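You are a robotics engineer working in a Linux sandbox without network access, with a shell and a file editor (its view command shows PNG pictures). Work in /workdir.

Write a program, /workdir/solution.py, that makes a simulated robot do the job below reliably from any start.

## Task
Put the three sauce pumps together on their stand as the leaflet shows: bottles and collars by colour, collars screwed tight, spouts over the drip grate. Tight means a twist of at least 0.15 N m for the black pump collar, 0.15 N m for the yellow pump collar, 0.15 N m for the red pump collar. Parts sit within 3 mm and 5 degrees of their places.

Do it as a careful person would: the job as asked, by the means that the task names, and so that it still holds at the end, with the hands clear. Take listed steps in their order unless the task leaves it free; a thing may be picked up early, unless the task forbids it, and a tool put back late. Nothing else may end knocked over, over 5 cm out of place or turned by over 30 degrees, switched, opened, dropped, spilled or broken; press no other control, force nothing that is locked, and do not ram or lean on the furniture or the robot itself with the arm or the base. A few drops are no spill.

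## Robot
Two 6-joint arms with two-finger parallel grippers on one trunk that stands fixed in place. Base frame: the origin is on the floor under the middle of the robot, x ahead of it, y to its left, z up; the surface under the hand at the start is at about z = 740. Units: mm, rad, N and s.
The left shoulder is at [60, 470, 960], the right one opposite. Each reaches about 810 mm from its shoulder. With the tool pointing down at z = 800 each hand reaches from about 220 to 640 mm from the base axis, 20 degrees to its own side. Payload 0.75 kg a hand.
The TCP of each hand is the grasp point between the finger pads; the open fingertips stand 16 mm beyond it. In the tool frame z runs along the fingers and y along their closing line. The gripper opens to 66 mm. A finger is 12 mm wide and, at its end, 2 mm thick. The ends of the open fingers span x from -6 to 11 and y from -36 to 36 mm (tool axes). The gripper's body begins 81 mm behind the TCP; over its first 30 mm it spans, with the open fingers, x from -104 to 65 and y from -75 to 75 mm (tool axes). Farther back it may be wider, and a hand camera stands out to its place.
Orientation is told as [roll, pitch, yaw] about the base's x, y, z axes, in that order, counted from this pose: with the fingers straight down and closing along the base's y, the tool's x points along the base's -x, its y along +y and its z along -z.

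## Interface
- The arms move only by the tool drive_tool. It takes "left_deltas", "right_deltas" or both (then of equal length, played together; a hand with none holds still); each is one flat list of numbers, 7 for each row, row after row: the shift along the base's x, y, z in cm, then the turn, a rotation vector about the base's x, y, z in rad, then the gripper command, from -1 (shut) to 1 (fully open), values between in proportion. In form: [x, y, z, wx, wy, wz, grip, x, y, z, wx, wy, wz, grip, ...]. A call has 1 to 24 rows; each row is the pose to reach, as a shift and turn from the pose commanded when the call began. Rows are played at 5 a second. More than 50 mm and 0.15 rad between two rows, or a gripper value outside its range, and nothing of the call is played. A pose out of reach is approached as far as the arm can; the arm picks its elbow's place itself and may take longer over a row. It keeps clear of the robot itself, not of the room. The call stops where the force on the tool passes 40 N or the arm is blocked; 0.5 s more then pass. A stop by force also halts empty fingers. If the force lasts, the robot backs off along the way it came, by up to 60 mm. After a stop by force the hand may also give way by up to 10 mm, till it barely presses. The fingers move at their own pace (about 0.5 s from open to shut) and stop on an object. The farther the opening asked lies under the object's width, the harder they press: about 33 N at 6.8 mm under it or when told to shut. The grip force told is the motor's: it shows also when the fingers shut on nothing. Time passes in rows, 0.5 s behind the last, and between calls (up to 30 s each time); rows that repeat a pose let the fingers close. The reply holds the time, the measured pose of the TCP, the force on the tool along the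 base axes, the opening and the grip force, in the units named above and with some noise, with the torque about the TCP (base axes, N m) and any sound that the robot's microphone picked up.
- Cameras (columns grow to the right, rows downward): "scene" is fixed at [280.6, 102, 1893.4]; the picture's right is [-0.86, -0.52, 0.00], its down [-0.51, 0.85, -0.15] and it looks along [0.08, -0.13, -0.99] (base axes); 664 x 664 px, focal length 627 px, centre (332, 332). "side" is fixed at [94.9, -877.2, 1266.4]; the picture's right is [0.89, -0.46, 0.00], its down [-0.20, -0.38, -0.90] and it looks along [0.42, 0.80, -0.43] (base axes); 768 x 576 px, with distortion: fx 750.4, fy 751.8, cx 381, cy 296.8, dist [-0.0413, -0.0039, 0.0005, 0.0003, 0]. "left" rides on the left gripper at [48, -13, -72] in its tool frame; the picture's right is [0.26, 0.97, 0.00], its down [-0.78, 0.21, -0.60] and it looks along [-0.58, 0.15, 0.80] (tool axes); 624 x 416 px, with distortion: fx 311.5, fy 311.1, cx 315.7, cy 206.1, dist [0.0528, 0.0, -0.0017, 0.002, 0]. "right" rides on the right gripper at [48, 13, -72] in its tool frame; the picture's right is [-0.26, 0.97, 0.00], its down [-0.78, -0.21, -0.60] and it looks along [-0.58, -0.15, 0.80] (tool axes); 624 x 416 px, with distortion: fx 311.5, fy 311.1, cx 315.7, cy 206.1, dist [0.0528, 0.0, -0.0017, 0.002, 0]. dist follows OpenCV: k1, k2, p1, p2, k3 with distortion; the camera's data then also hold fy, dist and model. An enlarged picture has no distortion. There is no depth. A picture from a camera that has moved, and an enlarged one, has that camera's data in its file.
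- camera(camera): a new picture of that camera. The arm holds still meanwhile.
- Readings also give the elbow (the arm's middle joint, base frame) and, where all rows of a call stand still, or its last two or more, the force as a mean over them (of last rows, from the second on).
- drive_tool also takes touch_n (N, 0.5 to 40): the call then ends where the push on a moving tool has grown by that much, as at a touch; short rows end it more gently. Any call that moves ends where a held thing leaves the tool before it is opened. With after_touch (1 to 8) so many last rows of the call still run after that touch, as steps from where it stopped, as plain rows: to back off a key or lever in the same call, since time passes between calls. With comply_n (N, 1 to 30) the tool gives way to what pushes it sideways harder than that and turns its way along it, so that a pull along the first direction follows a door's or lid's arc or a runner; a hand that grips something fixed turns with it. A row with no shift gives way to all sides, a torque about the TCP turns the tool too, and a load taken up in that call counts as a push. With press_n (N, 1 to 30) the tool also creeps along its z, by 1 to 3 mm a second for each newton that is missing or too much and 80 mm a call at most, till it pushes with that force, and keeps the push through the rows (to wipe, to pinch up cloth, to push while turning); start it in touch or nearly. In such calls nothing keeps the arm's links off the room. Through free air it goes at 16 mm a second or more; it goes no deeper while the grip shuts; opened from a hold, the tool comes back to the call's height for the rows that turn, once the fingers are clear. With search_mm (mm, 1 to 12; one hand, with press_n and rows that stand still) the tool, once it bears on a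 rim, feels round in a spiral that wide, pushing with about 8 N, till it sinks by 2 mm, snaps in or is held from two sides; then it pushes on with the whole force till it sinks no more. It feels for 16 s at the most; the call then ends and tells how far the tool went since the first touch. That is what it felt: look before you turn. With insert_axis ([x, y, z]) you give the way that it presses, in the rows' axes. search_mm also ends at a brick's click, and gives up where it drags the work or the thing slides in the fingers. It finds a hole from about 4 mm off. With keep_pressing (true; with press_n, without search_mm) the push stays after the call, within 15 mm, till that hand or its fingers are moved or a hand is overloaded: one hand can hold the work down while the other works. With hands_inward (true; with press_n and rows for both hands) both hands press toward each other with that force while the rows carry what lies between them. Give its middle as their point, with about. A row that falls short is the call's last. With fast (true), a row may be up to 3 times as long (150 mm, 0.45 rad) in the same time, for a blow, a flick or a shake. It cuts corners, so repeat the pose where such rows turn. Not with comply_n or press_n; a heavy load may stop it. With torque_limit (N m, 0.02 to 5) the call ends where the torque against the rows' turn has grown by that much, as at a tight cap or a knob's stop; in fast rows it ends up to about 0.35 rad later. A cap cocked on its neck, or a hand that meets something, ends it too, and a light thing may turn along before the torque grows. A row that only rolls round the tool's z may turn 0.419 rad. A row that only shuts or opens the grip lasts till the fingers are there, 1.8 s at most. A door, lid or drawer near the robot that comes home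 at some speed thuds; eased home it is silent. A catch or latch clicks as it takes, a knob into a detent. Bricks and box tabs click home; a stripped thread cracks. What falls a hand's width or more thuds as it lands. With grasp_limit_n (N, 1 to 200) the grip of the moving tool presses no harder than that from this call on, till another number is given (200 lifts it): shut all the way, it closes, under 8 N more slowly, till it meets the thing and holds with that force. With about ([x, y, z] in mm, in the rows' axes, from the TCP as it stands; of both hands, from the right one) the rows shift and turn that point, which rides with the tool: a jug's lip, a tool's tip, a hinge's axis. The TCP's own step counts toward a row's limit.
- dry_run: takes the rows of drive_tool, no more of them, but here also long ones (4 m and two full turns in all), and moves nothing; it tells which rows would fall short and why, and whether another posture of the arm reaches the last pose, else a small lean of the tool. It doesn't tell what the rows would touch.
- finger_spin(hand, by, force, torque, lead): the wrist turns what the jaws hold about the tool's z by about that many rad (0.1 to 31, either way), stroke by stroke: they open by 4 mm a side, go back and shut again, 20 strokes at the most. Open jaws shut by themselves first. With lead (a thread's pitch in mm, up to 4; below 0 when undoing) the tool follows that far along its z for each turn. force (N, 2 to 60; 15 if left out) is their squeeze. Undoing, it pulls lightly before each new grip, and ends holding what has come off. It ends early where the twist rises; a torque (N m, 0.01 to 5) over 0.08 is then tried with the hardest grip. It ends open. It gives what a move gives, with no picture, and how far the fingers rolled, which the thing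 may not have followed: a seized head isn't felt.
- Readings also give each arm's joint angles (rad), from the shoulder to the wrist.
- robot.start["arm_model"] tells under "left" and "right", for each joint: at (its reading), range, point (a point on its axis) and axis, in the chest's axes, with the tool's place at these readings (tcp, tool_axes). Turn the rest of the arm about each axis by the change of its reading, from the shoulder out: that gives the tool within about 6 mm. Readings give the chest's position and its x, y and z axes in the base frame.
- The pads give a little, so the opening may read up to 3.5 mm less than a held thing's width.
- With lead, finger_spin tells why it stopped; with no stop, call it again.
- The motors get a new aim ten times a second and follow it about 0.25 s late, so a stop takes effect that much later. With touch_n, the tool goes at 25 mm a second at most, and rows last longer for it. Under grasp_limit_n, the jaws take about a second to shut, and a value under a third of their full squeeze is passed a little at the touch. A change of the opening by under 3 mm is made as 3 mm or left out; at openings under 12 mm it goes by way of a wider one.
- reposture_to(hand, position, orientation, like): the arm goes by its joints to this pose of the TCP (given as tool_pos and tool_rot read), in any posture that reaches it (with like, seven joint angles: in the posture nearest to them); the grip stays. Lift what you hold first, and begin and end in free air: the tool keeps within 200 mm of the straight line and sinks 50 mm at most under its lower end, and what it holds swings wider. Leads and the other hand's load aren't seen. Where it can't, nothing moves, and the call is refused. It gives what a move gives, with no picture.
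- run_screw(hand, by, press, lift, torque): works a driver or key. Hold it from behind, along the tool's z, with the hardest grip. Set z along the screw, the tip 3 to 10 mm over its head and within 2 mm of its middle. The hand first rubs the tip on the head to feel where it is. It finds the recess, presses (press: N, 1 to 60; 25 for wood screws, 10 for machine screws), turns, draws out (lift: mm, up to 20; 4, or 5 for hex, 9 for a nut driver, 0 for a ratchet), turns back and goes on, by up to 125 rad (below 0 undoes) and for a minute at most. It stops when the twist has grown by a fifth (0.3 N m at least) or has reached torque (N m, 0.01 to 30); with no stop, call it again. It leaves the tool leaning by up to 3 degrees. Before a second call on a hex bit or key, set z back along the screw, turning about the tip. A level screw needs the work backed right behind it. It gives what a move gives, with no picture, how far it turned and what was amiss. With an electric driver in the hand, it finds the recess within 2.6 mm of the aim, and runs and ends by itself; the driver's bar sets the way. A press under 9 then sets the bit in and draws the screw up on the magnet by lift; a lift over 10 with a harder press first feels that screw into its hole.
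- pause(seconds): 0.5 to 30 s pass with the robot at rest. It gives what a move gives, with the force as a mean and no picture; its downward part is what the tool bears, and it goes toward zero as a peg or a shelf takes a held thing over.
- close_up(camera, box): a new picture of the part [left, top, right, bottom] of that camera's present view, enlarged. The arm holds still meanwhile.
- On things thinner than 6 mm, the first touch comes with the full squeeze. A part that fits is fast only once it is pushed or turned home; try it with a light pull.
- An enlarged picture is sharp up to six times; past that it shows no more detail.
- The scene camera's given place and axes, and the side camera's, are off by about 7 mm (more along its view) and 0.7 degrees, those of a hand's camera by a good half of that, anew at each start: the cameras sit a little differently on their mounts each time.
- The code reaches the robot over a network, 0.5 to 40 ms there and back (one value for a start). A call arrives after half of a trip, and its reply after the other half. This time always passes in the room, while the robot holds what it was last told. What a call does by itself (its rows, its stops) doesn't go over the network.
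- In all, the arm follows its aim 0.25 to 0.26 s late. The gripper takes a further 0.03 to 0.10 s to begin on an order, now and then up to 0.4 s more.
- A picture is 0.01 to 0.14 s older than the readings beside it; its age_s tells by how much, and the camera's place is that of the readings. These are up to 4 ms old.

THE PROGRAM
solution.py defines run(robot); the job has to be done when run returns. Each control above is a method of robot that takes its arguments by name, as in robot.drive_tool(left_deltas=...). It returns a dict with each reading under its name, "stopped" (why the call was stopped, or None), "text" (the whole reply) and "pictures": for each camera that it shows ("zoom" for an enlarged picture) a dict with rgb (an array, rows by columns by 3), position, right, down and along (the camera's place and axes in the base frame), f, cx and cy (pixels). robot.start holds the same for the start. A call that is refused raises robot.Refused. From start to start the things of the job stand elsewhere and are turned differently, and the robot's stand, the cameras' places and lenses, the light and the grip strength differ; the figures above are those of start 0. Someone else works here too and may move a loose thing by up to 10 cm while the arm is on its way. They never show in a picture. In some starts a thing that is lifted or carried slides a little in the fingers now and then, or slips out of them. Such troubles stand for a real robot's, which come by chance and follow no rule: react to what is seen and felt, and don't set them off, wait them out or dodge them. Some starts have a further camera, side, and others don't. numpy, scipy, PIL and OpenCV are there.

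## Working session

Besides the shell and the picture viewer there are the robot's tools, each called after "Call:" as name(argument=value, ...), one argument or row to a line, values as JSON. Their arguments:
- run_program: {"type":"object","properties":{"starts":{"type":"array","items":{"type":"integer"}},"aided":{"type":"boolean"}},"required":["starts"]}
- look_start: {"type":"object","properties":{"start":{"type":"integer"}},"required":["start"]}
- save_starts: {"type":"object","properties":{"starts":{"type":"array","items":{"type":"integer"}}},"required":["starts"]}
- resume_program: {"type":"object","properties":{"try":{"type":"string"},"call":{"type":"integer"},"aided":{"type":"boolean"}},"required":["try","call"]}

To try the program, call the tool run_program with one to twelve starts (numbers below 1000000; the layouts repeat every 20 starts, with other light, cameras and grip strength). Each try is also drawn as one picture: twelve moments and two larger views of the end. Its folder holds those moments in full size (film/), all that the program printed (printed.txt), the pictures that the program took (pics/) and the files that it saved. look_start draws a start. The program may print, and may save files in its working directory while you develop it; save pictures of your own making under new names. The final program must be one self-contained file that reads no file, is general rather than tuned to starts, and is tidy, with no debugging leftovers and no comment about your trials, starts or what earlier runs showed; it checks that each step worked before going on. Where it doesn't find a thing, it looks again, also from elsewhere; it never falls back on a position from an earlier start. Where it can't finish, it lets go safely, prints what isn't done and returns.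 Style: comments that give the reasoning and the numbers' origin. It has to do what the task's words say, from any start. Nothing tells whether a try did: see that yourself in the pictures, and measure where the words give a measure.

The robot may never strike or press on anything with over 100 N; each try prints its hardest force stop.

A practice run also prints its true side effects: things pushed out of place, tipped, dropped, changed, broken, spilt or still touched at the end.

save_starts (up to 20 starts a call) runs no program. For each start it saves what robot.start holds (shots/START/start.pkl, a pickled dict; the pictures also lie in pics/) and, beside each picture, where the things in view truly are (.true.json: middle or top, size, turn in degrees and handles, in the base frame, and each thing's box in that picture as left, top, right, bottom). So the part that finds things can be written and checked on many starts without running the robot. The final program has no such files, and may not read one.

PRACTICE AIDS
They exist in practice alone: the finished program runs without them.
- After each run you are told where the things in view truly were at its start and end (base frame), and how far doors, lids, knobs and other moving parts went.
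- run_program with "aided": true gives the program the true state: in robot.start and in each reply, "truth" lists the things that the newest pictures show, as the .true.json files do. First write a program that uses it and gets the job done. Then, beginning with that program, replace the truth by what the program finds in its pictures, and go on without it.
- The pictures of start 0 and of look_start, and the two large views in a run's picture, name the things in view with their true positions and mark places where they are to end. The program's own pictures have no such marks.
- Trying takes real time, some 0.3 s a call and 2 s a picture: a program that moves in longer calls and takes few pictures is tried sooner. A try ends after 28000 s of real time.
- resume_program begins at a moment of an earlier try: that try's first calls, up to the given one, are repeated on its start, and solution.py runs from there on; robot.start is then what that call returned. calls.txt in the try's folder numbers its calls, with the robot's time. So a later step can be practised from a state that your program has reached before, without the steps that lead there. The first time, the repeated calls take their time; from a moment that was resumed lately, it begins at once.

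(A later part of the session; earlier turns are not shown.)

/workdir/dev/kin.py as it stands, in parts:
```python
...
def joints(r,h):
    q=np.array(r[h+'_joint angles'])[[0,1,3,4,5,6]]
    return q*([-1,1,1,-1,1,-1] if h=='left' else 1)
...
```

```bash
cd /workdir; mkdir -p src
cat > src/a_geometry.py <<'E'
import itertools

import cv2
import numpy as np
from scipy.optimize import least_squares
from scipy.spatial import ConvexHull
from scipy.spatial.transform import Rotation

cv2.setNumThreads(1)

# ---------------------------------------------------------------------------
# Poses are 4 x 4 matrices in the base frame; lengths in mm, angles in rad.
# ---------------------------------------------------------------------------

X, Y, Z = np.eye(3)
DOWN = np.diag([-1.0, 1.0, -1.0])  # the tool's axes at orientation [0, 0, 0]
TABLE = 740.0                      # height of the table top, from the robot's description
rad = np.radians
norm = np.linalg.norm


class Trouble(Exception):
    """A step did not work; the message says what was seen or felt."""


def unit(v):
    v = np.asarray(v, float)
    return v / np.maximum(norm(v, axis=-1, keepdims=True), 1e-12)


def rotation(vector):
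    return cv2.Rodrigues(np.asarray(vector, float))[0]


def rotvec(R):
    return Rotation.from_matrix(R).as_rotvec()


def rx(a):
    c, s = np.cos(a), np.sin(a)
    return np.array([[1, 0, 0], [0, c, -s], [0, s, c]])


def ry(a):
    c, s = np.cos(a), np.sin(a)
    return np.array([[c, 0, s], [0, 1, 0], [-s, 0, c]])


def rz(a):
    c, s = np.cos(a), np.sin(a)
    return np.array([[c, -s, 0], [s, c, 0], [0, 0, 1]])


def pose(p=(0, 0, 0), R=np.eye(3)):
    T = np.eye(4)
    T[:3, :3], T[:3, 3] = R, p
    return T


def inverse(T):
    return pose(-T[:3, :3].T @ T[:3, 3], T[:3, :3].T)


def apply(T, points):
    return np.asarray(points) @ T[:3, :3].T + T[:3, 3]


def shifted(T, by):
    return pose(T[:3, 3] + by, T[:3, :3])


def nudged(T, step):
    """T shifted by step[:3] and turned about its own origin by step[3:] (base axes)."""
    return pose(T[:3, 3] + step[:3], rotation(step[3:]) @ T[:3, :3])


def gap(A, B):
    """The step that takes pose A to pose B."""
    return np.r_[B[:3, 3] - A[:3, 3], rotvec(B[:3, :3] @ A[:3, :3].T)]


def frame(z, x):
    """Axes with this z, and with x as near to the given one as can be."""
    z = unit(z)
    y = unit(np.cross(z, x))
    return np.column_stack([np.cross(y, z), y, z])


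def angle(a, b):
    return np.arccos(np.clip(unit(a) @ unit(b), -1, 1))


def heading(v):
    return np.arctan2(v[1], v[0])


def wrap(a, period=2 * np.pi):
    return (a + period / 2) % period - period / 2


# ---------------------------------------------------------------------------
# Kinematics. The lengths and ranges are those of robot.start["arm_model"].
# Joint vectors leave out the fixed third reading, and the left arm's mirrored
# joints are negated, so that one set of formulas serves both arms.
# ---------------------------------------------------------------------------

SIDE = {"left": 1, "right": -1}
MIRROR = {"left": np.array([-1, 1, 1, -1, 1, -1]), "right": np.ones(6)}
SHOULDER = {hand: np.array([60.0, 470.0 * s, 960.0]) for hand, s in SIDE.items()}
UPPER_ARM = np.array([59.55, 0.0, 300.0])
FOREARM, HAND = 300.0, 199.8
LOWEST = np.array([-3.054, -1.815, 0.035, -3.054, -1.833, -3.054])
HIGHEST = np.array([3.054, 1.222, 3.107, 3.054, 2.199, 3.054])
WRIST_TO_TOOL = ry(np.pi / 2)


def forward(hand, q):
    R = rz(q[0]) @ ry(q[1])
    p = SHOULDER[hand] + R @ UPPER_ARM
    R = R @ ry(q[2] - np.pi / 2)
    p = p + R[:, 0] * FOREARM
    R = R @ rx(q[3]) @ ry(q[4]) @ rx(q[5])
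    return pose(p + R[:, 0] * HAND, R @ WRIST_TO_TOOL)


def postures(hand, T):
    """The joint vectors (elbow up, wrist bent either way) that give the tool pose T."""
    wrist = T[:3, 3] - T[:3, 2] * HAND - SHOULDER[hand]
    out, span, upper = np.hypot(*wrist[:2]), norm(wrist), norm(UPPER_ARM)
    if not 60 < span < upper + FOREARM - 1:
        return []
    rise = np.arctan2(wrist[2], out) + np.arccos((upper**2 + span**2 - FOREARM**2) / (2 * upper * span))
    pitch = np.arctan2(upper * np.sin(rise) - wrist[2], out - upper * np.cos(rise))
    waist, shoulder = heading(wrist), np.arctan2(UPPER_ARM[2], UPPER_ARM[0]) - rise
    M = (rz(waist) @ ry(pitch)).T @ T[:3, :3] @ WRIST_TO_TOOL.T
    bend = np.arccos(np.clip(M[0, 0], -1, 1))
    return [np.array([waist, shoulder, pitch - shoulder + np.pi / 2, np.arctan2(s * M[1, 0], -s * M[2, 0]),
                      s * bend, np.arctan2(s * M[0, 1], s * M[0, 2])]) for s in (1, -1)]


def posture_near(hand, T, like):
    options = [like + wrap(q - like) for q in postures(hand, T)]
    return min(options, key=lambda q: np.abs(q - like).sum(), default=None)


def jacobian(hand, q):
    T = forward(hand, q)
    return np.column_stack([gap(T, forward(hand, q + 1e-5 * d)) / 1e-5 for d in np.eye(6)])


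def workable(q, spare=0.08):
    """Inside the ranges, and clear of the stretched elbow and of the straight wrist,
    where small moves of the tool need large ones of the joints."""
    return (q is not None and np.all(q > LOWEST + spare) and np.all(q < HIGHEST - spare)
            and q[2] > 0.36 + spare and abs(q[4]) > 0.17 + spare)


class Picture:
    """A picture without distortion, and the pose of its camera (x right, y down, z along)."""

    def __init__(self, shot, T):
        self.T = T
        self.K = np.array([[shot["f"], 0, shot["cx"]], [0, shot.get("fy", shot["f"]), shot["cy"]], [0, 0, 1.0]])
        self.rgb = np.ascontiguousarray(shot["rgb"], np.uint8)
        if np.any(shot.get("dist", 0)):
            self.rgb = cv2.undistort(self.rgb, self.K, np.array(shot["dist"], float))
        self.size = np.array(self.rgb.shape[1::-1])

    @property
    def eye(self):
        return self.T[:3, 3]

    def pixels(self, points):
        p = (np.asarray(points) - self.eye) @ self.T[:3, :3]
        return p[..., :2] / np.maximum(p[..., 2:], 1e-3) * self.K.diagonal()[:2] + self.K[:2, 2]

    def rays(self, pixels):
        d = (np.asarray(pixels, float) - self.K[:2, 2]) / self.K.diagonal()[:2]
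        return np.concatenate([d, np.ones_like(d[..., :1])], -1) @ self.T[:3, :3].T

    def on_plane(self, pixels, point, normal=Z):
        d = self.rays(pixels)
        return self.eye + d * ((point - self.eye) @ normal / (d @ normal))[..., None]

    def scale(self, point):
        """Pixels per mm at that point."""
        return self.K[0, 0] / ((point - self.eye) @ self.T[:3, 2])

    def inside(self, pixels, border=0):
        return np.all((pixels >= border) & (pixels <= self.size - 1 - border), -1)


def told_pose(shot):
    """The camera's pose as the robot tells it."""
    u, _, vt = np.linalg.svd(np.column_stack([shot["right"], shot["down"], shot["along"]]))
    return pose(shot["position"], u @ vt)
E
cat > src/b_arm.py <<'E'


# ---------------------------------------------------------------------------
# Moving an arm
# ---------------------------------------------------------------------------

OPEN = 66.0


class Arm:
    """One arm. Poses given to it and told by it are true ones: the calibration supplies the
    offsets between the motors' readings and the links, and the place of the hand's camera."""

    def __init__(self, robot, hand):
        self.robot, self.hand = robot, hand
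        self.offsets = np.zeros(6)
        self.read(robot.start)
        self.lag = np.zeros(6)  # command minus reading, joint by joint
        self.opening = OPEN     # the opening asked for
        self.told_mount = inverse(forward(hand, self.motors)) @ told_pose(robot.start["pictures"][hand])
        self.mount = self.told_mount

    def read(self, reply):
        """The tool's place is told more finely than the joints, so the two are merged."""
        hand = self.hand
        q = np.array(reply[hand + "_joint angles"], float)[[0, 1, 3, 4, 5, 6]] * MIRROR[hand]
        told = pose(reply[hand + "_tool_pos"], Rotation.from_euler("xyz", reply[hand + "_tool_rot"]).as_matrix() @ DOWN)
        self.motors = self.motors_for(told, q)
        self.width = reply[hand + "_width"]
        self.reply = reply

    def motors_for(self, told, q):
        weight = np.r_[[10.0] * 3, [1000.0] * 3]  # one over the steps of 0.1 mm and 1 mrad
        A = np.vstack([jacobian(self.hand, q) * weight[:, None], 300 * np.eye(6)])
        b = np.r_[gap(forward(self.hand, q), told) * weight, np.zeros(6)]
        return q + np.linalg.lstsq(A, b, rcond=None)[0]

    @property
    def q(self):
        return self.motors + self.offsets

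    @property
    def tool(self):
        return forward(self.hand, self.q)

    def play(self, q):
        """By how much the command leads a joint that moves backward and forward. Measured with
        single-joint steps: lifting against gravity, the shoulder and the elbow trail by an
        amount that grows with the reach; sinking, and in the other joints, it is a few mrad."""
        T = forward(self.hand, q)
        reach = norm((T[:3, 3] - 100 * T[:3, 2] - SHOULDER[self.hand])[:2])
        back = np.array([3, 0.092 * reach, max(7, 0.055 * reach - 14), 5, 4, 4]) / -1000
        ahead = np.array([3, -1, 1, 5, 4, 4]) / 1000
        return back, ahead

    def commands(self, path):
        """The motor commands that take the links through these joint vectors."""
        lag, before, out = self.lag, self.q, []
        for q in path:
            back, ahead = self.play(q)
            step = q - before
            # A step of under 1.5 mrad does not call for all of the play to be taken up.
            share = np.clip(np.abs(step) / 0.0015, 0, 1) ** 2
            lag = lag + share * (np.where(step > 0, ahead, back) - lag)
            out.append(q - self.offsets + lag)
            before = q
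        return out

    def rows(self, commands, openings):
        start = forward(self.hand, self.motors + self.lag)
        flat = []
        for q, opening in zip(commands, openings):
            step = gap(start, forward(self.hand, q))
            flat += [*(step[:3] / 10), *step[3:], np.clip(2 * opening / OPEN - 1, -1, 1)]
        return [float(v) for v in flat]

    def played(self, reply, last_command):
        """Book a call. Where it ended early, the command rests about where the arm does."""
        self.read(reply)
        back, ahead = self.play(self.q)
        if reply["stopped"] or "out of reach" in reply["text"]:
            self.lag = np.zeros(6)
        else:
            self.lag = np.clip(last_command - self.motors, 1.5 * back - 0.02, ahead + 0.02)

    def drive(self, commands, opening=None, **options):
        """Play motor commands in calls of up to 24 rows; False if a call was stopped."""
        self.opening = self.opening if opening is None else opening
        for first in range(0, len(commands), 24):
            part = commands[first:first + 24]
            rows = self.rows(part, [self.opening] * len(part))
            reply = self.robot.drive_tool(**{self.hand + "_deltas": rows}, **options)
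            self.played(reply, part[-1])
            if reply["stopped"]:
                return False
        return True

    def spaced(self, corners, pace=1.0):
        """Joint vectors along these corners, spaced for rows: at most 38 mm and 0.11 rad, which
        leaves room under the limits (50 mm, 0.15 rad) for the play to be taken up, and with
        shorter steps at both ends so that the soft arm does not swing."""
        corners = [self.q, *corners]
        dense = [corners[0]]
        for a, b in zip(corners, corners[1:]):
            dense += list(np.linspace(a, b, 2 + int(np.abs(b - a).max() / 0.1))[1:])
        tools = [forward(self.hand, q) for q in dense]
        length = [0.0]
        for i in range(1, len(dense)):
            step = gap(tools[i - 1], tools[i])
            length.append(length[-1] + 1e-9 + max(norm(step[:3]) / 38, norm(step[3:]) / 0.11,
                                                  np.abs(dense[i] - dense[i - 1]).max() / 0.22) / pace)
        total = length[-1]
        if total < 0.4:
            return [dense[-1]]
        middle = np.linspace(0, total, 1 + int(np.ceil(total)))
        at = np.r_[middle[1] * 0.35, middle[1:-1], total - middle[1] * 0.35, total]
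        return list(np.column_stack([np.interp(at, length, column) for column in np.transpose(dense)]))

    def follow(self, corners, pace=1.0, opening=None, **options):
        return self.drive(self.within_limits(self.commands(self.spaced(corners, pace))), opening, **options)

    def within_limits(self, commands):
        """Split any row that taking up the play has made too long."""
        out, before = [], self.motors + self.lag
        for q in commands:
            step = gap(forward(self.hand, before), forward(self.hand, q))
            count = 1 + int(max(norm(step[:3]) / 47, norm(step[3:]) / 0.14))
            out += list(np.linspace(before, q, count + 1)[1:])
            before = q
        return out

    def line(self, T, start=None):
        """Joint vectors along the straight way to T; None where the arm cannot follow it."""
        q = self.q if start is None else start
        origin = forward(self.hand, q)
        step = gap(origin, T)
        count = 1 + int(max(norm(step[:3]) / 15, norm(step[3:]) / 0.1))
        path = []
        for i in range(1, count + 1):
            before, q = q, posture_near(self.hand, nudged(origin, step * i / count), q)
            if not workable(q, 0.0) or np.abs(q - before).max() > 0.6:
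                return None
            path.append(q)
        return path

    def straight(self, T, pace=1.0, opening=None, **options):
        path = self.line(T)
        if path is None:
            raise Trouble(f"the {self.hand} arm cannot go straight to {np.round(T[:3, 3])}")
        return self.follow(path, pace, opening, **options)

    def settle(self, T, within=0.5, tries=6, point=np.zeros(3)):
        """Correct the pose until this point of the tool is within so many mm of its place."""
        for _ in range(tries):
            miss = norm(apply(self.tool, point) - apply(T, point))
            if miss < within and norm(gap(self.tool, T)[3:]) < 0.012 + 0.005 * within:
                return True
            goal = posture_near(self.hand, T, self.q)
            if goal is None:
                return False
            step = goal - self.q
            back, ahead = self.play(goal)
            # Each joint is led by its play, and by no less than has just failed to move it.
            lead = np.where(step > 0, np.maximum(ahead, self.lag), np.minimum(back, self.lag))
            share = np.clip(np.abs(step) / [0.001, 0.001, 0.001, 0.004, 0.004, 0.006], 0, 1) ** 2
            command = goal - self.offsets + self.lag + share * (lead - self.lag)
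            self.drive(self.within_limits([command]))
        return norm(apply(self.tool, point) - apply(T, point)) < within

    def reposture(self, q):
        """Go by the joints, which may take the wrist through its straight position."""
        motors = q - self.offsets
        T = forward(self.hand, motors)
        reply = self.robot.reposture_to(
            hand=self.hand, position=T[:3, 3].tolist(), like=np.insert(motors * MIRROR[self.hand], 2, 0).tolist(),
            orientation=Rotation.from_matrix(T[:3, :3] @ DOWN).as_euler("xyz").tolist())
        self.played(reply, motors)
        return not reply["stopped"]

    def grip(self, opening, **options):
        return self.drive([self.motors + self.lag], opening, **options)

    def picture(self, box=None):
        if box is None:
            shot = self.robot.camera(camera=self.hand)["pictures"][self.hand]
        else:
            shot = self.robot.close_up(camera=self.hand, box=[float(v) for v in box])["pictures"]["zoom"]
        # The arm creeps a little between calls; the picture's own pose tells where it was.
        motors = self.motors_for(told_pose(shot) @ inverse(self.told_mount), self.motors)
        self.lag, self.motors = self.lag + self.motors - motors, motors
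        picture = Picture(shot, self.tool @ self.mount)
        picture.motors, picture.tool, picture.hand, picture.width = motors, self.tool, self.hand, self.width
        return picture


def follow_together(moves):
    """Both arms go through their joint vectors at once; moves maps each arm to its corners."""
    plans = {arm: arm.within_limits(arm.commands(arm.spaced(corners))) for arm, corners in moves.items()}
    count = max(map(len, plans.values())) + 1
    plans = {arm: plan + plan[-1:] * (count - len(plan)) for arm, plan in plans.items()}
    for first in range(0, count, 24):
        parts = {arm: plan[first:first + 24] for arm, plan in plans.items()}
        rows = {arm.hand + "_deltas": arm.rows(part, [arm.opening] * len(part)) for arm, part in parts.items()}
        reply = next(iter(moves)).robot.drive_tool(**rows)
        for arm, part in parts.items():
            arm.played(reply, part[-1])
        if reply["stopped"]:
            raise Trouble("an arm was stopped in free air: " + str(reply["stopped"]))


def parked(hand):
    """Folded and turned outward, where the arm hides nothing on the table from the scene camera."""
    return np.array([1.3 * SIDE[hand], -0.4, 1.95, 0.0, 1.59, 0.0])
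E
cat > src/c_calibration.py <<'E'


# ---------------------------------------------------------------------------
# Calibration. The hands lie degrees off their readings, but constant offsets of
# the joints and of the cameras' mounts explain that to a third of a pixel. They
# are found by looking at the leaflet's print from several postures.
# ---------------------------------------------------------------------------

class SceneCamera:
    def __init__(self, robot):
        self.robot = robot
        self.whole = Picture(robot.start["pictures"]["scene"], told_pose(robot.start["pictures"]["scene"]))

    def picture(self, centre=None, half=None):
        """The whole view, or an enlargement that shows half (mm) to all sides of a point."""
        whole = self.whole
        if centre is None:
            return Picture(self.robot.camera(camera="scene")["pictures"]["scene"], whole.T)
        # Past six times an enlargement shows nothing more.
        reach = np.clip(half * whole.scale(centre), whole.size.min() / 12, whole.size.min() / 2)
        middle = np.clip(whole.pixels(centre), reach, whole.size - reach)
        box = [float(v) for v in np.r_[middle - reach, middle + reach]]
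        return Picture(self.robot.close_up(camera="scene", box=box)["pictures"]["zoom"], whole.T)


def grey(rgb):
    return cv2.normalize(cv2.cvtColor(rgb, cv2.COLOR_RGB2GRAY), None, 0, 255, cv2.NORM_MINMAX)


def find_leaflet(picture):
    """The middle of the densest cluster of corners behind the parts: that is the print."""
    corners = cv2.goodFeaturesToTrack(grey(picture.rgb), 1500, 0.02, 3).reshape(-1, 2)
    points = picture.on_plane(corners, Z * (TABLE + 100))
    points = points[(points[:, 0] > 600) & (np.abs(points[:, 1]) < 600)]
    if len(points) < 50:
        raise Trouble("the leaflet is not in the scene camera's picture")
    middle = points[np.argmax([(norm(points - p, axis=1) < 130).sum() for p in points])]
    for _ in range(5):
        middle = points[norm(points - middle, axis=1) < 200].mean(0)
    return middle


class Calibration:
    # Unknowns: the leaflet's plane (lean, heading, x), the scene camera's error, then for each
    # arm its joints' offsets and its camera's error. Their spreads are the robot's stated ones.
    SPREAD = np.r_[0.2, 0.3, 60, [7] * 3, [0.01] * 3,
                   np.tile(np.r_[0.02, 0.008, 0.008, 0.04, 0.04, 0.04, [3] * 3, [0.006] * 3], 2)]

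    def __init__(self, scene, arms):
        self.scene, self.arms = scene, arms
        self.told = scene.whole.T
        self.middle = find_leaflet(scene.picture())
        self.print = scene.picture(self.middle, 250)
        self.grey = grey(self.print.rgb)
        self.sift = cv2.SIFT_create(1500, contrastThreshold=0.02)
        self.keys = self.sift.detectAndCompute(self.grey, None)
        self.views = []
        self.x = np.zeros(len(self.SPREAD))

    def plane(self, x):
        lean, turn = 1.1 + x[0], x[1]  # the leaflet leans back at about 63 degrees
        return self.middle + X * x[2], rz(turn) @ ry(-lean) @ Z

    def on_leaflet(self, pixels, x):
        self.print.T = nudged(self.told, x[3:9])
        return self.print.on_plane(pixels, *self.plane(x))

    def of_arm(self, hand, x):
        own = x[9:21] if hand == "left" else x[21:33]
        return own[:6], nudged(self.arms[hand].told_mount, own[6:])

    def predicted(self, picture, pixels, x):
        offsets, mount = self.of_arm(picture.hand, x)
        picture.T = forward(picture.hand, picture.motors + offsets) @ mount
        return picture.pixels(self.on_leaflet(pixels, x))

    def match(self, picture):
        """Corners of the print and where this picture shows them; None if too few are found."""
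        square = self.print.pixels(self.middle) + 100 * np.float32([[-1, -1], [1, -1], [1, 1], [-1, 1]])
        H = cv2.getPerspectiveTransform(np.float32(square), np.float32(self.predicted(picture, square, self.x)))
        view = grey(picture.rgb)

        def warped():
            return cv2.warpPerspective(view, H, self.grey.shape[::-1], flags=cv2.WARP_INVERSE_MAP | cv2.INTER_CUBIC)

        keys, descriptors = self.sift.detectAndCompute(warped(), None)
        if len(keys) < 20:
            return None
        pairs = [a for a, b in cv2.BFMatcher().knnMatch(descriptors, self.keys[1], 2) if a.distance < 0.85 * b.distance]
        here = np.array([self.keys[0][m.trainIdx].pt for m in pairs]).reshape(-1, 2)
        there = np.array([keys[m.queryIdx].pt for m in pairs]).reshape(-1, 2)
        if len(here) < 14:
            return None
        correction, good = cv2.findHomography(here, there, cv2.USAC_MAGSAC, 3.0, maxIters=20000)
        if correction is None or good.sum() < 12:
            return None
        H = H @ correction
        # Key points are coarse; patches of the print, correlated, are good to a tenth of a pixel.
        soft = cv2.GaussianBlur(self.grey, (0, 0), 1.2)
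        corners = cv2.goodFeaturesToTrack(soft, 400, 0.05, 8).reshape(-1, 2).astype(int)
        corners = corners[self.print.inside(corners, 20)]
        for _ in range(2):
            flat, found = warped(), []
            for u, v in corners:
                s = cv2.matchTemplate(flat[v - 18:v + 19, u - 18:u + 19], soft[v - 12:v + 13, u - 12:u + 13],
                                      cv2.TM_CCOEFF_NORMED)
                j, i = np.unravel_index(s.argmax(), s.shape)
                if s[j, i] > 0.8 and 0 < i < 12 and 0 < j < 12:
                    found.append([u, v, u + i - 6 + peak(*s[j, i - 1:i + 2]), v + j - 6 + peak(*s[j - 1:j + 2, i])])
            if len(found) < 50:
                return None
            here, there = np.array(found)[:, :2], cv2.perspectiveTransform(np.array(found)[None, :, 2:], H)[0]
            H, good = cv2.findHomography(here, there, cv2.RANSAC, 0.7)
            if H is None or good.sum() < 45:
                return None
        keep = np.flatnonzero(good)
        keep = keep[np.linspace(0, len(keep) - 1, 40).astype(int)]
        return picture, here[keep], there[keep]

    def misses(self, x):
        return [self.predicted(picture, here, x) - there for picture, here, there in self.views]

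    def solve(self):
        def residuals(y):
            # A view's corners share most of their error, so each counts as good to one pixel only.
            return np.concatenate([m.ravel() for m in self.misses(y * self.SPREAD)] + [y])

        self.x = least_squares(residuals, self.x / self.SPREAD, max_nfev=12).x * self.SPREAD
        self.scene.whole.T = nudged(self.told, self.x[3:9])
        for hand, arm in self.arms.items():
            arm.offsets, arm.mount = self.of_arm(hand, self.x)

    def posture(self, arm, place, roll):
        """The arm's camera at this place relative to the leaflet, with the print in the upper
        half of its picture, which the fingers leave free."""
        middle = self.plane(self.x)[0]
        eye = np.array([middle[0] - place[0], SIDE[arm.hand] * place[1], place[2]])
        camera = frame(middle - eye, np.cross(Z, middle - eye)) @ rz(SIDE[arm.hand] * roll) @ rx(-0.3)
        options = postures(arm.hand, pose(eye, camera) @ inverse(arm.mount))
        return options[0] if options and workable(options[0]) else None

    def run(self):
        # Back from the leaflet, out to the arm's side, height, and roll. These bend each joint
        # differently, and keep the fingers 60 mm over the bottles and the hands apart.
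        stations = [(430, 380, 1090, 0.0), (300, 430, 1060, -0.7), (230, 300, 1120, 0.5), (330, 190, 1030, -0.5),
                    (440, 170, 1100, 0.6), (470, 260, 1030, -0.2), (350, 300, 1180, 0.8), (300, 220, 1100, 0.0),
                    (400, 320, 1040, 0.4), (360, 260, 1130, -0.4)]
        for *place, roll in stations:
            moves = {arm: [q] for arm in self.arms.values() if (q := self.posture(arm, place, roll)) is not None}
            if not moves:
                continue
            follow_together(moves)
            matches = [self.match(arm.picture()) for arm in moves]
            self.views += [m for m in matches if m]
            counts = [sum(view[0].hand == hand for view in self.views) for hand in self.arms]
            if any(matches) and (max(counts) <= 2 or min(counts) >= 6):
                self.solve()
            if min(counts) >= 6:
                break
        if min(sum(view[0].hand == hand for view in self.views) for hand in self.arms) < 4:
            raise Trouble("the hands' cameras did not see the leaflet often enough")
        self.solve()


def peak(before, at, after):
    """Where a parabola through three neighbouring values has its top."""
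    return 0.5 * (before - after) / min(before - 2 * at + after, -1e-9)
E
cat > dev/devtools.py <<'E'


# ---- dev only ----
import pickle, time, os, sys
class Rec:
    """Wraps the robot: logs calls, times and truth."""
    def __init__(self, robot):
        self._r=robot; self.start=robot.start; self.Refused=robot.Refused; self.n=0; self.log=open('trace.txt','a'); self.t=robot.start.get('t',0); self.truth=robot.start.get('truth')
    def __getattr__(self,name):
        f=getattr(self._r,name)
        def call(**kw):
            self.n+=1
            r=f(**kw)
            self.t=r.get('t',self.t)
            if r.get('truth'): self.truth=r['truth']
            extra=[l for l in r['text'].split('\n') if not l.startswith(('left_','right_','t:','chest','left joints allow','right joints allow'))]
            opts={k:(v if not k.endswith('deltas') else len(v)//7) for k,v in kw.items() if k not in('box','like','orientation')}
            hs=[h for h in SIDE if h+'_deltas' in kw or kw.get('hand')==h]
            st=' '.join(f"{h[0]}:{r[h+'_tool_pos']} F{r[h+'_wrist_force']} w{r[h+'_width']}" for h in hs if h+'_tool_pos' in r)
            self.log.write(f"#{self.n} t{self.t} {name} {opts} {st} {r['stopped'] or ''} {extra if name not in ('camera','close_up') else ''}\n"); self.log.flush()
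            return r
        return call
def save(name,obj):
    pickle.dump(obj,open(name+'.pkl','wb'))
def cal_state(scene,arms): return dict(scene=scene.whole.T,**{h:(a.offsets,a.mount,a.told_mount) for h,a in arms.items()})
np.set_printoptions(precision=2,suppress=True,linewidth=170)
E
cat > build.sh <<'E'
#!/bin/bash
# ./build.sh            -> final solution.py ; ./build.sh exp.py -> dev solution with experiment
cd /workdir
cat src/*.py dev/devtools.py > dev/lib.py
if [ -z "$1" ]; then cat src/*.py > solution.py; else cat dev/lib.py "$@" > solution.py; fi
python3 -m py_compile solution.py && rm -rf __pycache__
E
chmod +x build.sh
cat > dev/e1.py <<'E'
def run(robot):
    robot=Rec(robot)
    arms={h:Arm(robot,h) for h in SIDE}; scene=SceneCamera(robot)
    follow_together({a:[parked(h)] for h,a in arms.items()})
    t0=time.process_time()
    c=Calibration(scene,arms); c.run()
    print('cpu',time.process_time()-t0,'t',robot.t,'views',[v[0].hand[0] for v in c.views],'mid',c.middle)
    print('rms',np.array([np.sqrt((m**2).mean()) for m in c.misses(c.x)]))
    print(c.x/c.SPREAD)
    follow_together({a:[parked(h)] for h,a in arms.items()})
    pics=[scene.picture()]
    for p,hf in (((510,0),170),((400,330),190),((650,330),190),((380,-270),190),((600,-270),190),((380,-60),150)):
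        pics.append(scene.picture(np.r_[p,760],hf))
    truth=robot.truth
    hp=[]
    for p in ((520,-330),(400,-300),(420,-100)):
        moves={}
        for h,a in arms.items():
            eye=np.array([p[0]-110,p[1]*-SIDE[h]*(1 if abs(p[1])>200 else 1.5),1040])
            moves[a]=[postures(h,pose(eye,frame([.35,0,-1],Y)@rx(-.2))@inverse(a.mount))[0]]
        follow_together(moves)
        hp+=[a.picture() for a in arms.values()]
    # settle test
    rng=np.random.default_rng(0)
    for k in range(6):
        a=arms['left' if k%2 else 'right']
        T=pose([rng.uniform(380,520),SIDE[a.hand]*rng.uniform(150,400),rng.uniform(900,960)],rz(rng.uniform(-.5,.5))@ry(-rng.uniform(0,.4))@DOWN)
        a.follow([posture_near(a.hand,T,a.q)]); out=[norm(gap(a.tool,T)[:3])]
        for i in range(6):
            ok=a.settle(T,.4,1); out.append(norm(gap(a.tool,T)[:3]))
            if ok: break
        print('settle',np.array(out),gap(a.tool,T)[3:]*1000)
    save('data',dict(cal=cal_state(scene,arms),pics=pics,hand=hp,leaflet=c.on_leaflet(np.vstack([v[1] for v in c.views]),c.x)))
E
./build.sh dev/e1.py
```

```text
(no output)
```

Call:
run_program(
  starts=[0,13],
)

```text
start 0: the program crashed; ended at 91 s after 85 calls; force stops 0; side effects: none; picture: runs/006_start0/film.png
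truly, at the start (base frame, mm): sauce stand middle [502.0, 7.0, 757.0], turned -91.0 degrees; black sauce bottle middle [572.0, 291.0, 799.0], turned -92.0 degrees; pump barrel middle [642.0, -202.0, 754.0], turned -56.0 degrees; pump spring middle [430.0, -352.0, 759.0], turned -127.0 degrees; pump head middle [379.0, -163.0, 752.0], turned -61.0 degrees; yellow sauce bottle middle [664.0, 252.0, 795.0], turned -102.0 degrees; pump barrel middle [623.0, -329.0, 757.0], turned -71.0 degrees; pump spring middle [280.0, -244.0, 746.0], turned -83.0 degrees; pump head middle [312.0, -326.0, 752.0], turned 69.0 degrees; red sauce bottle middle [599.0, 379.0, 799.0], turned 132.0 degrees; pump barrel middle [612.0, -424.0, 758.0], turned 17.0 degrees; pump spring middle [324.0, -268.0, 759.0], turned -80.0 degrees; pump head middle [448.0, -262.0, 755.0], turned 173.0 degrees; drip gutter middle [429.0, 344.0, 756.0], turned 91.0 degrees; drip grate middle [351.0, 300.0, 758.0], turned -92.0 degrees; black pump collar middle [491.0, 181.0, 760.0], turned -15.0 degrees
truly, at the end (base frame, mm): sauce stand middle [502.0, 7.0, 757.0], turned -91.0 degrees; black sauce bottle middle [572.0, 291.0, 799.0], turned -92.0 degrees; pump barrel middle [642.0, -202.0, 754.0], turned -56.0 degrees; pump spring middle [430.0, -352.0, 759.0], turned -127.0 degrees; pump head middle [379.0, -163.0, 752.0], turned -61.0 degrees; yellow sauce bottle middle [664.0, 252.0, 795.0], turned -102.0 degrees; pump barrel middle [623.0, -329.0, 757.0], turned -71.0 degrees; pump spring middle [280.0, -244.0, 746.0], turned -83.0 degrees; pump head middle [312.0, -326.0, 752.0], turned 69.0 degrees; red sauce bottle middle [599.0, 379.0, 799.0], turned 132.0 degrees; pump barrel middle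 [612.0, -424.0, 758.0], turned 17.0 degrees; pump spring middle [324.0, -268.0, 759.0], turned -80.0 degrees; pump head middle [448.0, -262.0, 755.0], turned 173.0 degrees; drip gutter middle [429.0, 344.0, 756.0], turned 91.0 degrees; drip grate middle [351.0, 300.0, 758.0], turned -92.0 degrees; black pump collar middle [491.0, 181.0, 760.0], turned -15.0 degrees
cpu 4.623813929 t 34.9 views ['l', 'r', 'l', 'r', 'l', 'r', 'l', 'r', 'l', 'r', 'r', 'l', 'r'] mid [ 844.89 -100.57  840.  ]
rms [0.15 0.17 0.19 0.22 0.08 0.18 0.11 0.14 0.16 0.25 0.2  0.13 0.15]
[-0.24 -0.67 -0.92  0.95  0.23 -0.94 -0.05 -0.52  0.44  0.81 -0.27 -0.21 -0.53  0.32  1.7  -1.14 -1.05 -0.31  0.32  0.05  0.39 -0.06  0.22 -1.1   0.69 -0.56 -0.44  0.94
  0.71 -0.53 -1.18 -0.66 -0.11]
settle [4.4  1.78 2.24 7.52 5.25 2.67 7.61] [-7.5   5.88 -4.83]
settle [4.95 2.89 2.47 2.91 3.78 2.15 0.7 ] [2.88 0.88 3.09]
settle [3.02 1.86 1.32 4.22 7.78 5.95 2.49] [ 7.13 -5.39 -2.12]
settle [4.45 1.54 1.54 1.72 1.92 1.86 0.49] [ 2.19  1.76 -2.65]
settle [6.91 5.68 0.65 2.43 9.34 5.86 2.58] [ 0.66 -3.08  4.29]
settle [3.26 4.31 0.54 2.25 4.26 1.09 1.32] [-0.17 -0.45  3.82]
Traceback (most recent call last):
  File "solution.py", line 635, in run
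    save('data',dict(cal=cal_state(scene,arms),pics=pics,hand=hp,leaflet=c.on_leaflet(np.vstack([v[1] for v in c.views]),c.x)))
    ~~~~^^^^^^^^^^^^^^^^^^^^^^^^^^^^^^^^^^^^^^^^^^^^^^^^^^^^^^^^^^^^^^^^^^^^^^^^^^^^^^^^^^^^^^^^^^^^^^^^^^^^^^^^^^^^^^^^^^^^^^^
  File "solution.py", line 600, in save
    pickle.dump(obj,open(name+'.pkl','wb'))
    ~~~~~~~~~~~^^^^^^^^^^^^^^^^^^^^^^^^^^^^
_pickle.PicklingError: Can't pickle <class '<run_path>.Picture'>: import of module '<run_path>' failed

start 13: the program crashed; ended at 89 s after 84 calls; force stops 0; side effects: none; picture: runs/006_start13/film.png
truly, at the start (base frame, mm): sauce stand middle [531.0, 98.0, 757.0], turned -92.0 degrees; black sauce bottle middle [701.0, 349.0, 795.0], turned 72.0 degrees; pump barrel middle [625.0, -129.0, 794.0], turned 164.0 degrees; pump spring middle [416.0, -86.0, 759.0], turned -179.0 degrees; pump head middle [537.0, -276.0, 759.0], turned 61.0 degrees; yellow sauce bottle middle [659.0, 192.0, 767.0], turned -95.0 degrees; pump barrel middle [671.0, -122.0, 752.0], turned 86.0 degrees; pump spring middle [360.0, -284.0, 759.0], turned -145.0 degrees; pump head middle [459.0, -237.0, 755.0], turned 1.0 degrees; red sauce bottle middle [615.0, 504.0, 799.0], turned -27.0 degrees; pump barrel middle [709.0, -269.0, 749.0], turned 5.0 degrees; pump spring middle [453.0, -170.0, 759.0], turned 160.0 degrees; pump head middle [373.0, -213.0, 753.0], turned -74.0 degrees; drip gutter middle [456.0, 441.0, 756.0], turned 93.0 degrees; drip grate middle [393.0, 390.0, 758.0], turned -90.0 degrees; black pump collar middle [519.0, 328.0, 760.0], turned 30.0 degrees
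truly, at the end (base frame, mm): sauce stand middle [531.0, 98.0, 757.0], turned -92.0 degrees; black sauce bottle middle [701.0, 349.0, 795.0], turned 72.0 degrees; pump barrel middle [625.0, -129.0, 794.0], turned 164.0 degrees; pump spring middle [416.0, -86.0, 759.0], turned -179.0 degrees; pump head middle [537.0, -276.0, 759.0], turned 61.0 degrees; yellow sauce bottle middle [659.0, 192.0, 767.0], turned -95.0 degrees; pump barrel middle [671.0, -122.0, 752.0], turned 86.0 degrees; pump spring middle [360.0, -284.0, 759.0], turned -145.0 degrees; pump head middle [459.0, -237.0, 755.0], turned 1.0 degrees; red sauce bottle middle [615.0, 504.0, 799.0], turned -27.0 degrees; pump barrel middle [709.0, -269.0, 749.0], turned 5.0 degrees; pump spring middle [453.0, -170.0, 759.0], turned 160.0 degrees; pump head middle [373.0, -213.0, 753.0], turned -74.0 degrees; drip gutter middle [456.0, 441.0, 756.0], turned 93.0 degrees; drip grate middle [393.0, 390.0, 758.0], turned -90.0 degrees; black pump collar middle [519.0, 328.0, 760.0], turned 30.0 degrees
cpu 4.963321805 t 34.2 views ['l', 'r', 'l', 'r', 'l', 'r', 'l', 'r', 'l', 'r', 'l', 'l', 'r'] mid [852.37  88.88 840.  ]
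rms [0.12 0.12 0.13 0.14 0.14 0.15 0.13 0.14 0.11 0.11 0.1  0.11 0.15]
[-0.27  0.01 -1.22 -0.16 -0.19 -0.78 -0.3  -0.17 -0.59  0.61  0.86 -1.7  -0.87  0.24 -0.43  1.26 -0.37 -0.89 -0.28 -0.56 -0.06  0.8   0.57 -0.39 -1.17 -0.11  1.61 -1.95
  0.12  1.82 -0.08  1.19  0.18]
settle [3.79 5.75 4.26 5.48 5.75 3.23 2.61] [-11.72  -4.14   6.67]
settle [3.36 2.98 2.3  1.22 4.17 3.44 1.29] [-1.42 -0.76  5.5 ]
settle [5.52 2.88 1.46 4.6  9.36 3.22 3.37] [-4.74 -2.28 -0.6 ]
settle [2.5  1.63 0.8  1.34 2.8  2.56 1.49] [0.95 5.72 1.77]
settle [3.45 0.73 0.92 4.17 5.48 1.84 1.68] [-2.62  3.68 -3.71]
settle [4.77 2.64 0.72 1.16 3.47 1.06 0.98] [-0.97  0.53  4.26]
Traceback (most recent call last):
  File "solution.py", line 635, in run
    save('data',dict(cal=cal_state(scene,arms),pics=pics,hand=hp,leaflet=c.on_leaflet(np.vstack([v[1] for v in c.views]),c.x)))
    ~~~~^^^^^^^^^^^^^^^^^^^^^^^^^^^^^^^^^^^^^^^^^^^^^^^^^^^^^^^^^^^^^^^^^^^^^^^^^^^^^^^^^^^^^^^^^^^^^^^^^^^^^^^^^^^^^^^^^^^^^^^
  File "solution.py", line 600, in save
    pickle.dump(obj,open(name+'.pkl','wb'))
    ~~~~~~~~~~~^^^^^^^^^^^^^^^^^^^^^^^^^^^^
_pickle.PicklingError: Can't pickle <class '<run_path>.Picture'>: import of module '<run_path>' failed
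```

```bash
cd /workdir; python3 - <<'E'
s=open('dev/devtools.py').read()
s=s.replace("""def save(name,obj):
    pickle.dump(obj,open(name+'.pkl','wb'))""","""def plain(o):
    if isinstance(o,Picture): return {'__pic__':{k:plain(v) for k,v in o.__dict__.items() if k in ('T','K','rgb','size','motors','tool','hand','width')}}
    if isinstance(o,dict): return {k:plain(v) for k,v in o.items()}
    if isinstance(o,(list,tuple)): return [plain(v) for v in o]
    return o
def unplain(o):
    if isinstance(o,dict) and '__pic__' in o:
        p=Picture.__new__(Picture); p.__dict__.update(o['__pic__']); return p
    if isinstance(o,dict): return {k:unplain(v) for k,v in o.items()}
    if isinstance(o,list): return [unplain(v) for v in o]
    return o
def save(name,obj):
    pickle.dump(plain(obj),open(name+'.pkl','wb'))
def load(f): return unplain(pickle.load(open(f,'rb')))""")
open('dev/devtools.py','w').write(s)
E
cat > dev/e2.py <<'E'
def run(robot):
    robot=Rec(robot); log=[]
    arms={h:Arm(robot,h) for h in SIDE}
    rng=np.random.default_rng(int(robot.start['left_tool_pos'][0]))
    for k in range(5):
        cmd={}
        for h,a in arms.items():
            while 1:
                T=pose([rng.uniform(350,600),SIDE[h]*rng.uniform(130,400),rng.uniform(900,930)],rz(-SIDE[h]*rng.uniform(0,1.2))@ry(-rng.uniform(0,1.3)*(k%2))@DOWN)
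                q=postures(h,T)
                if q and workable(q[0],.2): break
            a.reposture(q[0]); cmd[h]=q[0]
        def do(path,tag):
            kw={}
            for h,a in arms.items():
                a.lag=cmd[h]-a.motors; kw[h+'_deltas']=a.rows([cmd[h]+p for p in path],[66]*len(path)); cmd[h]=cmd[h]+path[-1]
            r=robot.drive_tool(**kw)
            for h,a in arms.items(): a.read(r)
            log.append(dict(k=k,tag=tag,path=path,t=r['t'],**{h:(cmd[h].copy(),a.motors.copy()) for h,a in arms.items()}))
        z=np.zeros(6); up=np.array([0,-.07,-.03,0,0,0])
        do([z],'init')
        if k<3:
          for i in range(4):
            do([up*.5,up,up*.6,up*.3,up*.1,z],'dip'); do([z],'hold'); do([z]*5,'hold5')
          for i in range(8): do([np.array([1,1,1,1,1,1])*.002],'creep+')
          for i in range(8): do([np.array([-1,0,-1,-1,-1,-1])*.002],'creep-')
        else:
          for i in range(6):
            d=rng.normal(size=6)*.005
            s=np.array([.012,.04,.02,.015,.015,.015])
            do([d+s*f for f in (-1,.8,-.6,.45,-.3,.2,-.1,0)],'dither'); do([z],'hold')
          for i in range(6):
            d=rng.normal(size=6)*.005
            s=np.array([.015,.07,.03,.02,.02,.02])
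            do([d+s*f for f in (-.5,-1,-.7,-.45,-.25,-.12,-.04,0)],'oneside'); do([z],'hold')
    save('log',log)
E
./build.sh dev/e2.py
```

```text
(no output)
```

Call:
run_program(
  starts=[5],
)

```text
start 5: the program crashed; ended at 101 s after 97 calls; force stops 0; side effects: none; picture: runs/007_start5/film.png
truly, at the start (base frame, mm): sauce stand middle [497.0, -22.0, 757.0], turned -91.0 degrees; black sauce bottle middle [651.0, 333.0, 795.0], turned -136.0 degrees; pump barrel middle [605.0, -419.0, 758.0], turned 22.0 degrees; pump spring middle [336.0, -131.0, 751.0], turned 105.0 degrees; pump head middle [494.0, -397.0, 775.0], turned -168.0 degrees; yellow sauce bottle middle [609.0, 223.0, 799.0], turned 4.0 degrees; pump barrel middle [644.0, -335.0, 749.0], turned -2.0 degrees; pump spring middle [502.0, -185.0, 759.0], turned 91.0 degrees; pump head middle [397.0, -405.0, 757.0], turned -82.0 degrees; red sauce bottle middle [558.0, 398.0, 799.0], turned -89.0 degrees; pump barrel middle [641.0, -255.0, 753.0], turned 103.0 degrees; pump spring middle [444.0, -262.0, 759.0], turned -35.0 degrees; pump head middle [362.0, -183.0, 753.0], turned -116.0 degrees; drip gutter middle [404.0, 311.0, 756.0], turned -89.0 degrees; drip grate middle [337.0, 311.0, 758.0], turned -89.0 degrees; black pump collar middle [478.0, 248.0, 760.0], turned -176.0 degrees
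truly, at the end (base frame, mm): sauce stand middle [497.0, -22.0, 757.0], turned -91.0 degrees; black sauce bottle middle [651.0, 333.0, 795.0], turned -136.0 degrees; pump barrel middle [605.0, -419.0, 758.0], turned 22.0 degrees; pump spring middle [336.0, -131.0, 751.0], turned 105.0 degrees; pump head middle [494.0, -397.0, 775.0], turned -168.0 degrees; yellow sauce bottle middle [609.0, 223.0, 799.0], turned 4.0 degrees; pump barrel middle [644.0, -335.0, 749.0], turned -2.0 degrees; pump spring middle [502.0, -185.0, 759.0], turned 91.0 degrees; pump head middle [397.0, -405.0, 757.0], turned -82.0 degrees; red sauce bottle middle [558.0, 398.0, 799.0], turned -89.0 degrees; pump barrel middle [641.0, -255.0, 753.0], turned 103.0 degrees; pump spring middle [444.0, -262.0, 759.0], turned -35.0 degrees; pump head middle [362.0, -183.0, 753.0], turned -116.0 degrees; drip gutter middle [404.0, 311.0, 756.0], turned -89.0 degrees; drip grate middle [337.0, 311.0, 758.0], turned -89.0 degrees; black pump collar middle [478.0, 248.0, 760.0], turned -176.0 degrees
Traceback (most recent call last):
  File "solution.py", line 645, in run
    do([d+s*f for f in (-1,.8,-.6,.45,-.3,.2,-.1,0)],'dither'); do([z],'hold')
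    ~~^^^^^^^^^^^^^^^^^^^^^^^^^^^^^^^^^^^^^^^^^^^^^^^^^^^^^^^^
  File "solution.py", line 631, in do
    r=robot.drive_tool(**kw)
  File "solution.py", line 589, in call
    r=f(**kw)
Refused: row 2 steps farther than a row can; nothing moved
```

```bash
cd /workdir; cat > dev/an6.py <<'E'
import sys; sys.path.insert(0,'dev')
from lib import *
np.set_printoptions(precision=1,linewidth=200)
log=load(sys.argv[1]+'/log.pkl')
for e in log:
    if e['k'] in (0,3):
        print(e['k'],'%-8s'%e['tag'],*[f"{(e[h][0]-e[h][1])*1e3} {gap(forward(h,e[h][1]),forward(h,e[h][0]))[:3]}" for h in SIDE])
E
python3 dev/an6.py runs/007_start5
```

```text
Traceback (most recent call last):
  File "/workdir/dev/an6.py", line 4, in <module>
    log=load(sys.argv[1]+'/log.pkl')
  File "/workdir/dev/lib.py", line 612, in load
    def load(f): return unplain(pickle.load(open(f,'rb')))
                                            ~~~~^^^^^^^^
FileNotFoundError: [Errno 2] No such file or directory: 'runs/007_start5/log.pkl'
```

```bash
cd /workdir; sed -i 's/s=np.array(\[.012,.04,.02,.015,.015,.015\])/s=np.array([.012,.03,.01,.015,.015,.015])/; s/^        z=np.zeros(6); up/        save("log",log); z=np.zeros(6); up/; s/if k<3:/if k in (1,2):/' dev/e2.py; ./build.sh dev/e2.py; sed -i 's/in (0,3)/in (0,1,3)/' dev/an6.py
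```

```text
(no output)
```

Call:
run_program(
  starts=[5],
)

```text
start 5: the program ran to its end; ended at 182 s after 143 calls; force stops 0; side effects: none; picture: runs/008_start5/film.png
truly, at the start (base frame, mm): sauce stand middle [497.0, -22.0, 757.0], turned -91.0 degrees; black sauce bottle middle [651.0, 333.0, 795.0], turned -136.0 degrees; pump barrel middle [605.0, -419.0, 758.0], turned 22.0 degrees; pump spring middle [336.0, -131.0, 751.0], turned 105.0 degrees; pump head middle [494.0, -397.0, 775.0], turned -168.0 degrees; yellow sauce bottle middle [609.0, 223.0, 799.0], turned 4.0 degrees; pump barrel middle [644.0, -335.0, 749.0], turned -2.0 degrees; pump spring middle [502.0, -185.0, 759.0], turned 91.0 degrees; pump head middle [397.0, -405.0, 757.0], turned -82.0 degrees; red sauce bottle middle [558.0, 398.0, 799.0], turned -89.0 degrees; pump barrel middle [641.0, -255.0, 753.0], turned 103.0 degrees; pump spring middle [444.0, -262.0, 759.0], turned -35.0 degrees; pump head middle [362.0, -183.0, 753.0], turned -116.0 degrees; drip gutter middle [404.0, 311.0, 756.0], turned -89.0 degrees; drip grate middle [337.0, 311.0, 758.0], turned -89.0 degrees; black pump collar middle [478.0, 248.0, 760.0], turned -176.0 degrees
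truly, at the end (base frame, mm): sauce stand middle [497.0, -22.0, 757.0], turned -91.0 degrees; black sauce bottle middle [651.0, 333.0, 795.0], turned -136.0 degrees; pump barrel middle [605.0, -419.0, 758.0], turned 22.0 degrees; pump spring middle [336.0, -131.0, 751.0], turned 105.0 degrees; pump head middle [494.0, -397.0, 775.0], turned -168.0 degrees; yellow sauce bottle middle [609.0, 223.0, 799.0], turned 4.0 degrees; pump barrel middle [644.0, -335.0, 749.0], turned -2.0 degrees; pump spring middle [502.0, -185.0, 759.0], turned 91.0 degrees; pump head middle [397.0, -405.0, 757.0], turned -82.0 degrees; red sauce bottle middle [558.0, 398.0, 799.0], turned -89.0 degrees; pump barrel middle [641.0, -255.0, 753.0], turned 103.0 degrees; pump spring middle [444.0, -262.0, 759.0], turned -35.0 degrees; pump head middle [362.0, -183.0, 753.0], turned -116.0 degrees; drip gutter middle [404.0, 311.0, 756.0], turned -89.0 degrees; drip grate middle [337.0, 311.0, 758.0], turned -89.0 degrees; black pump collar middle [478.0, 248.0, 760.0], turned -176.0 degrees
```

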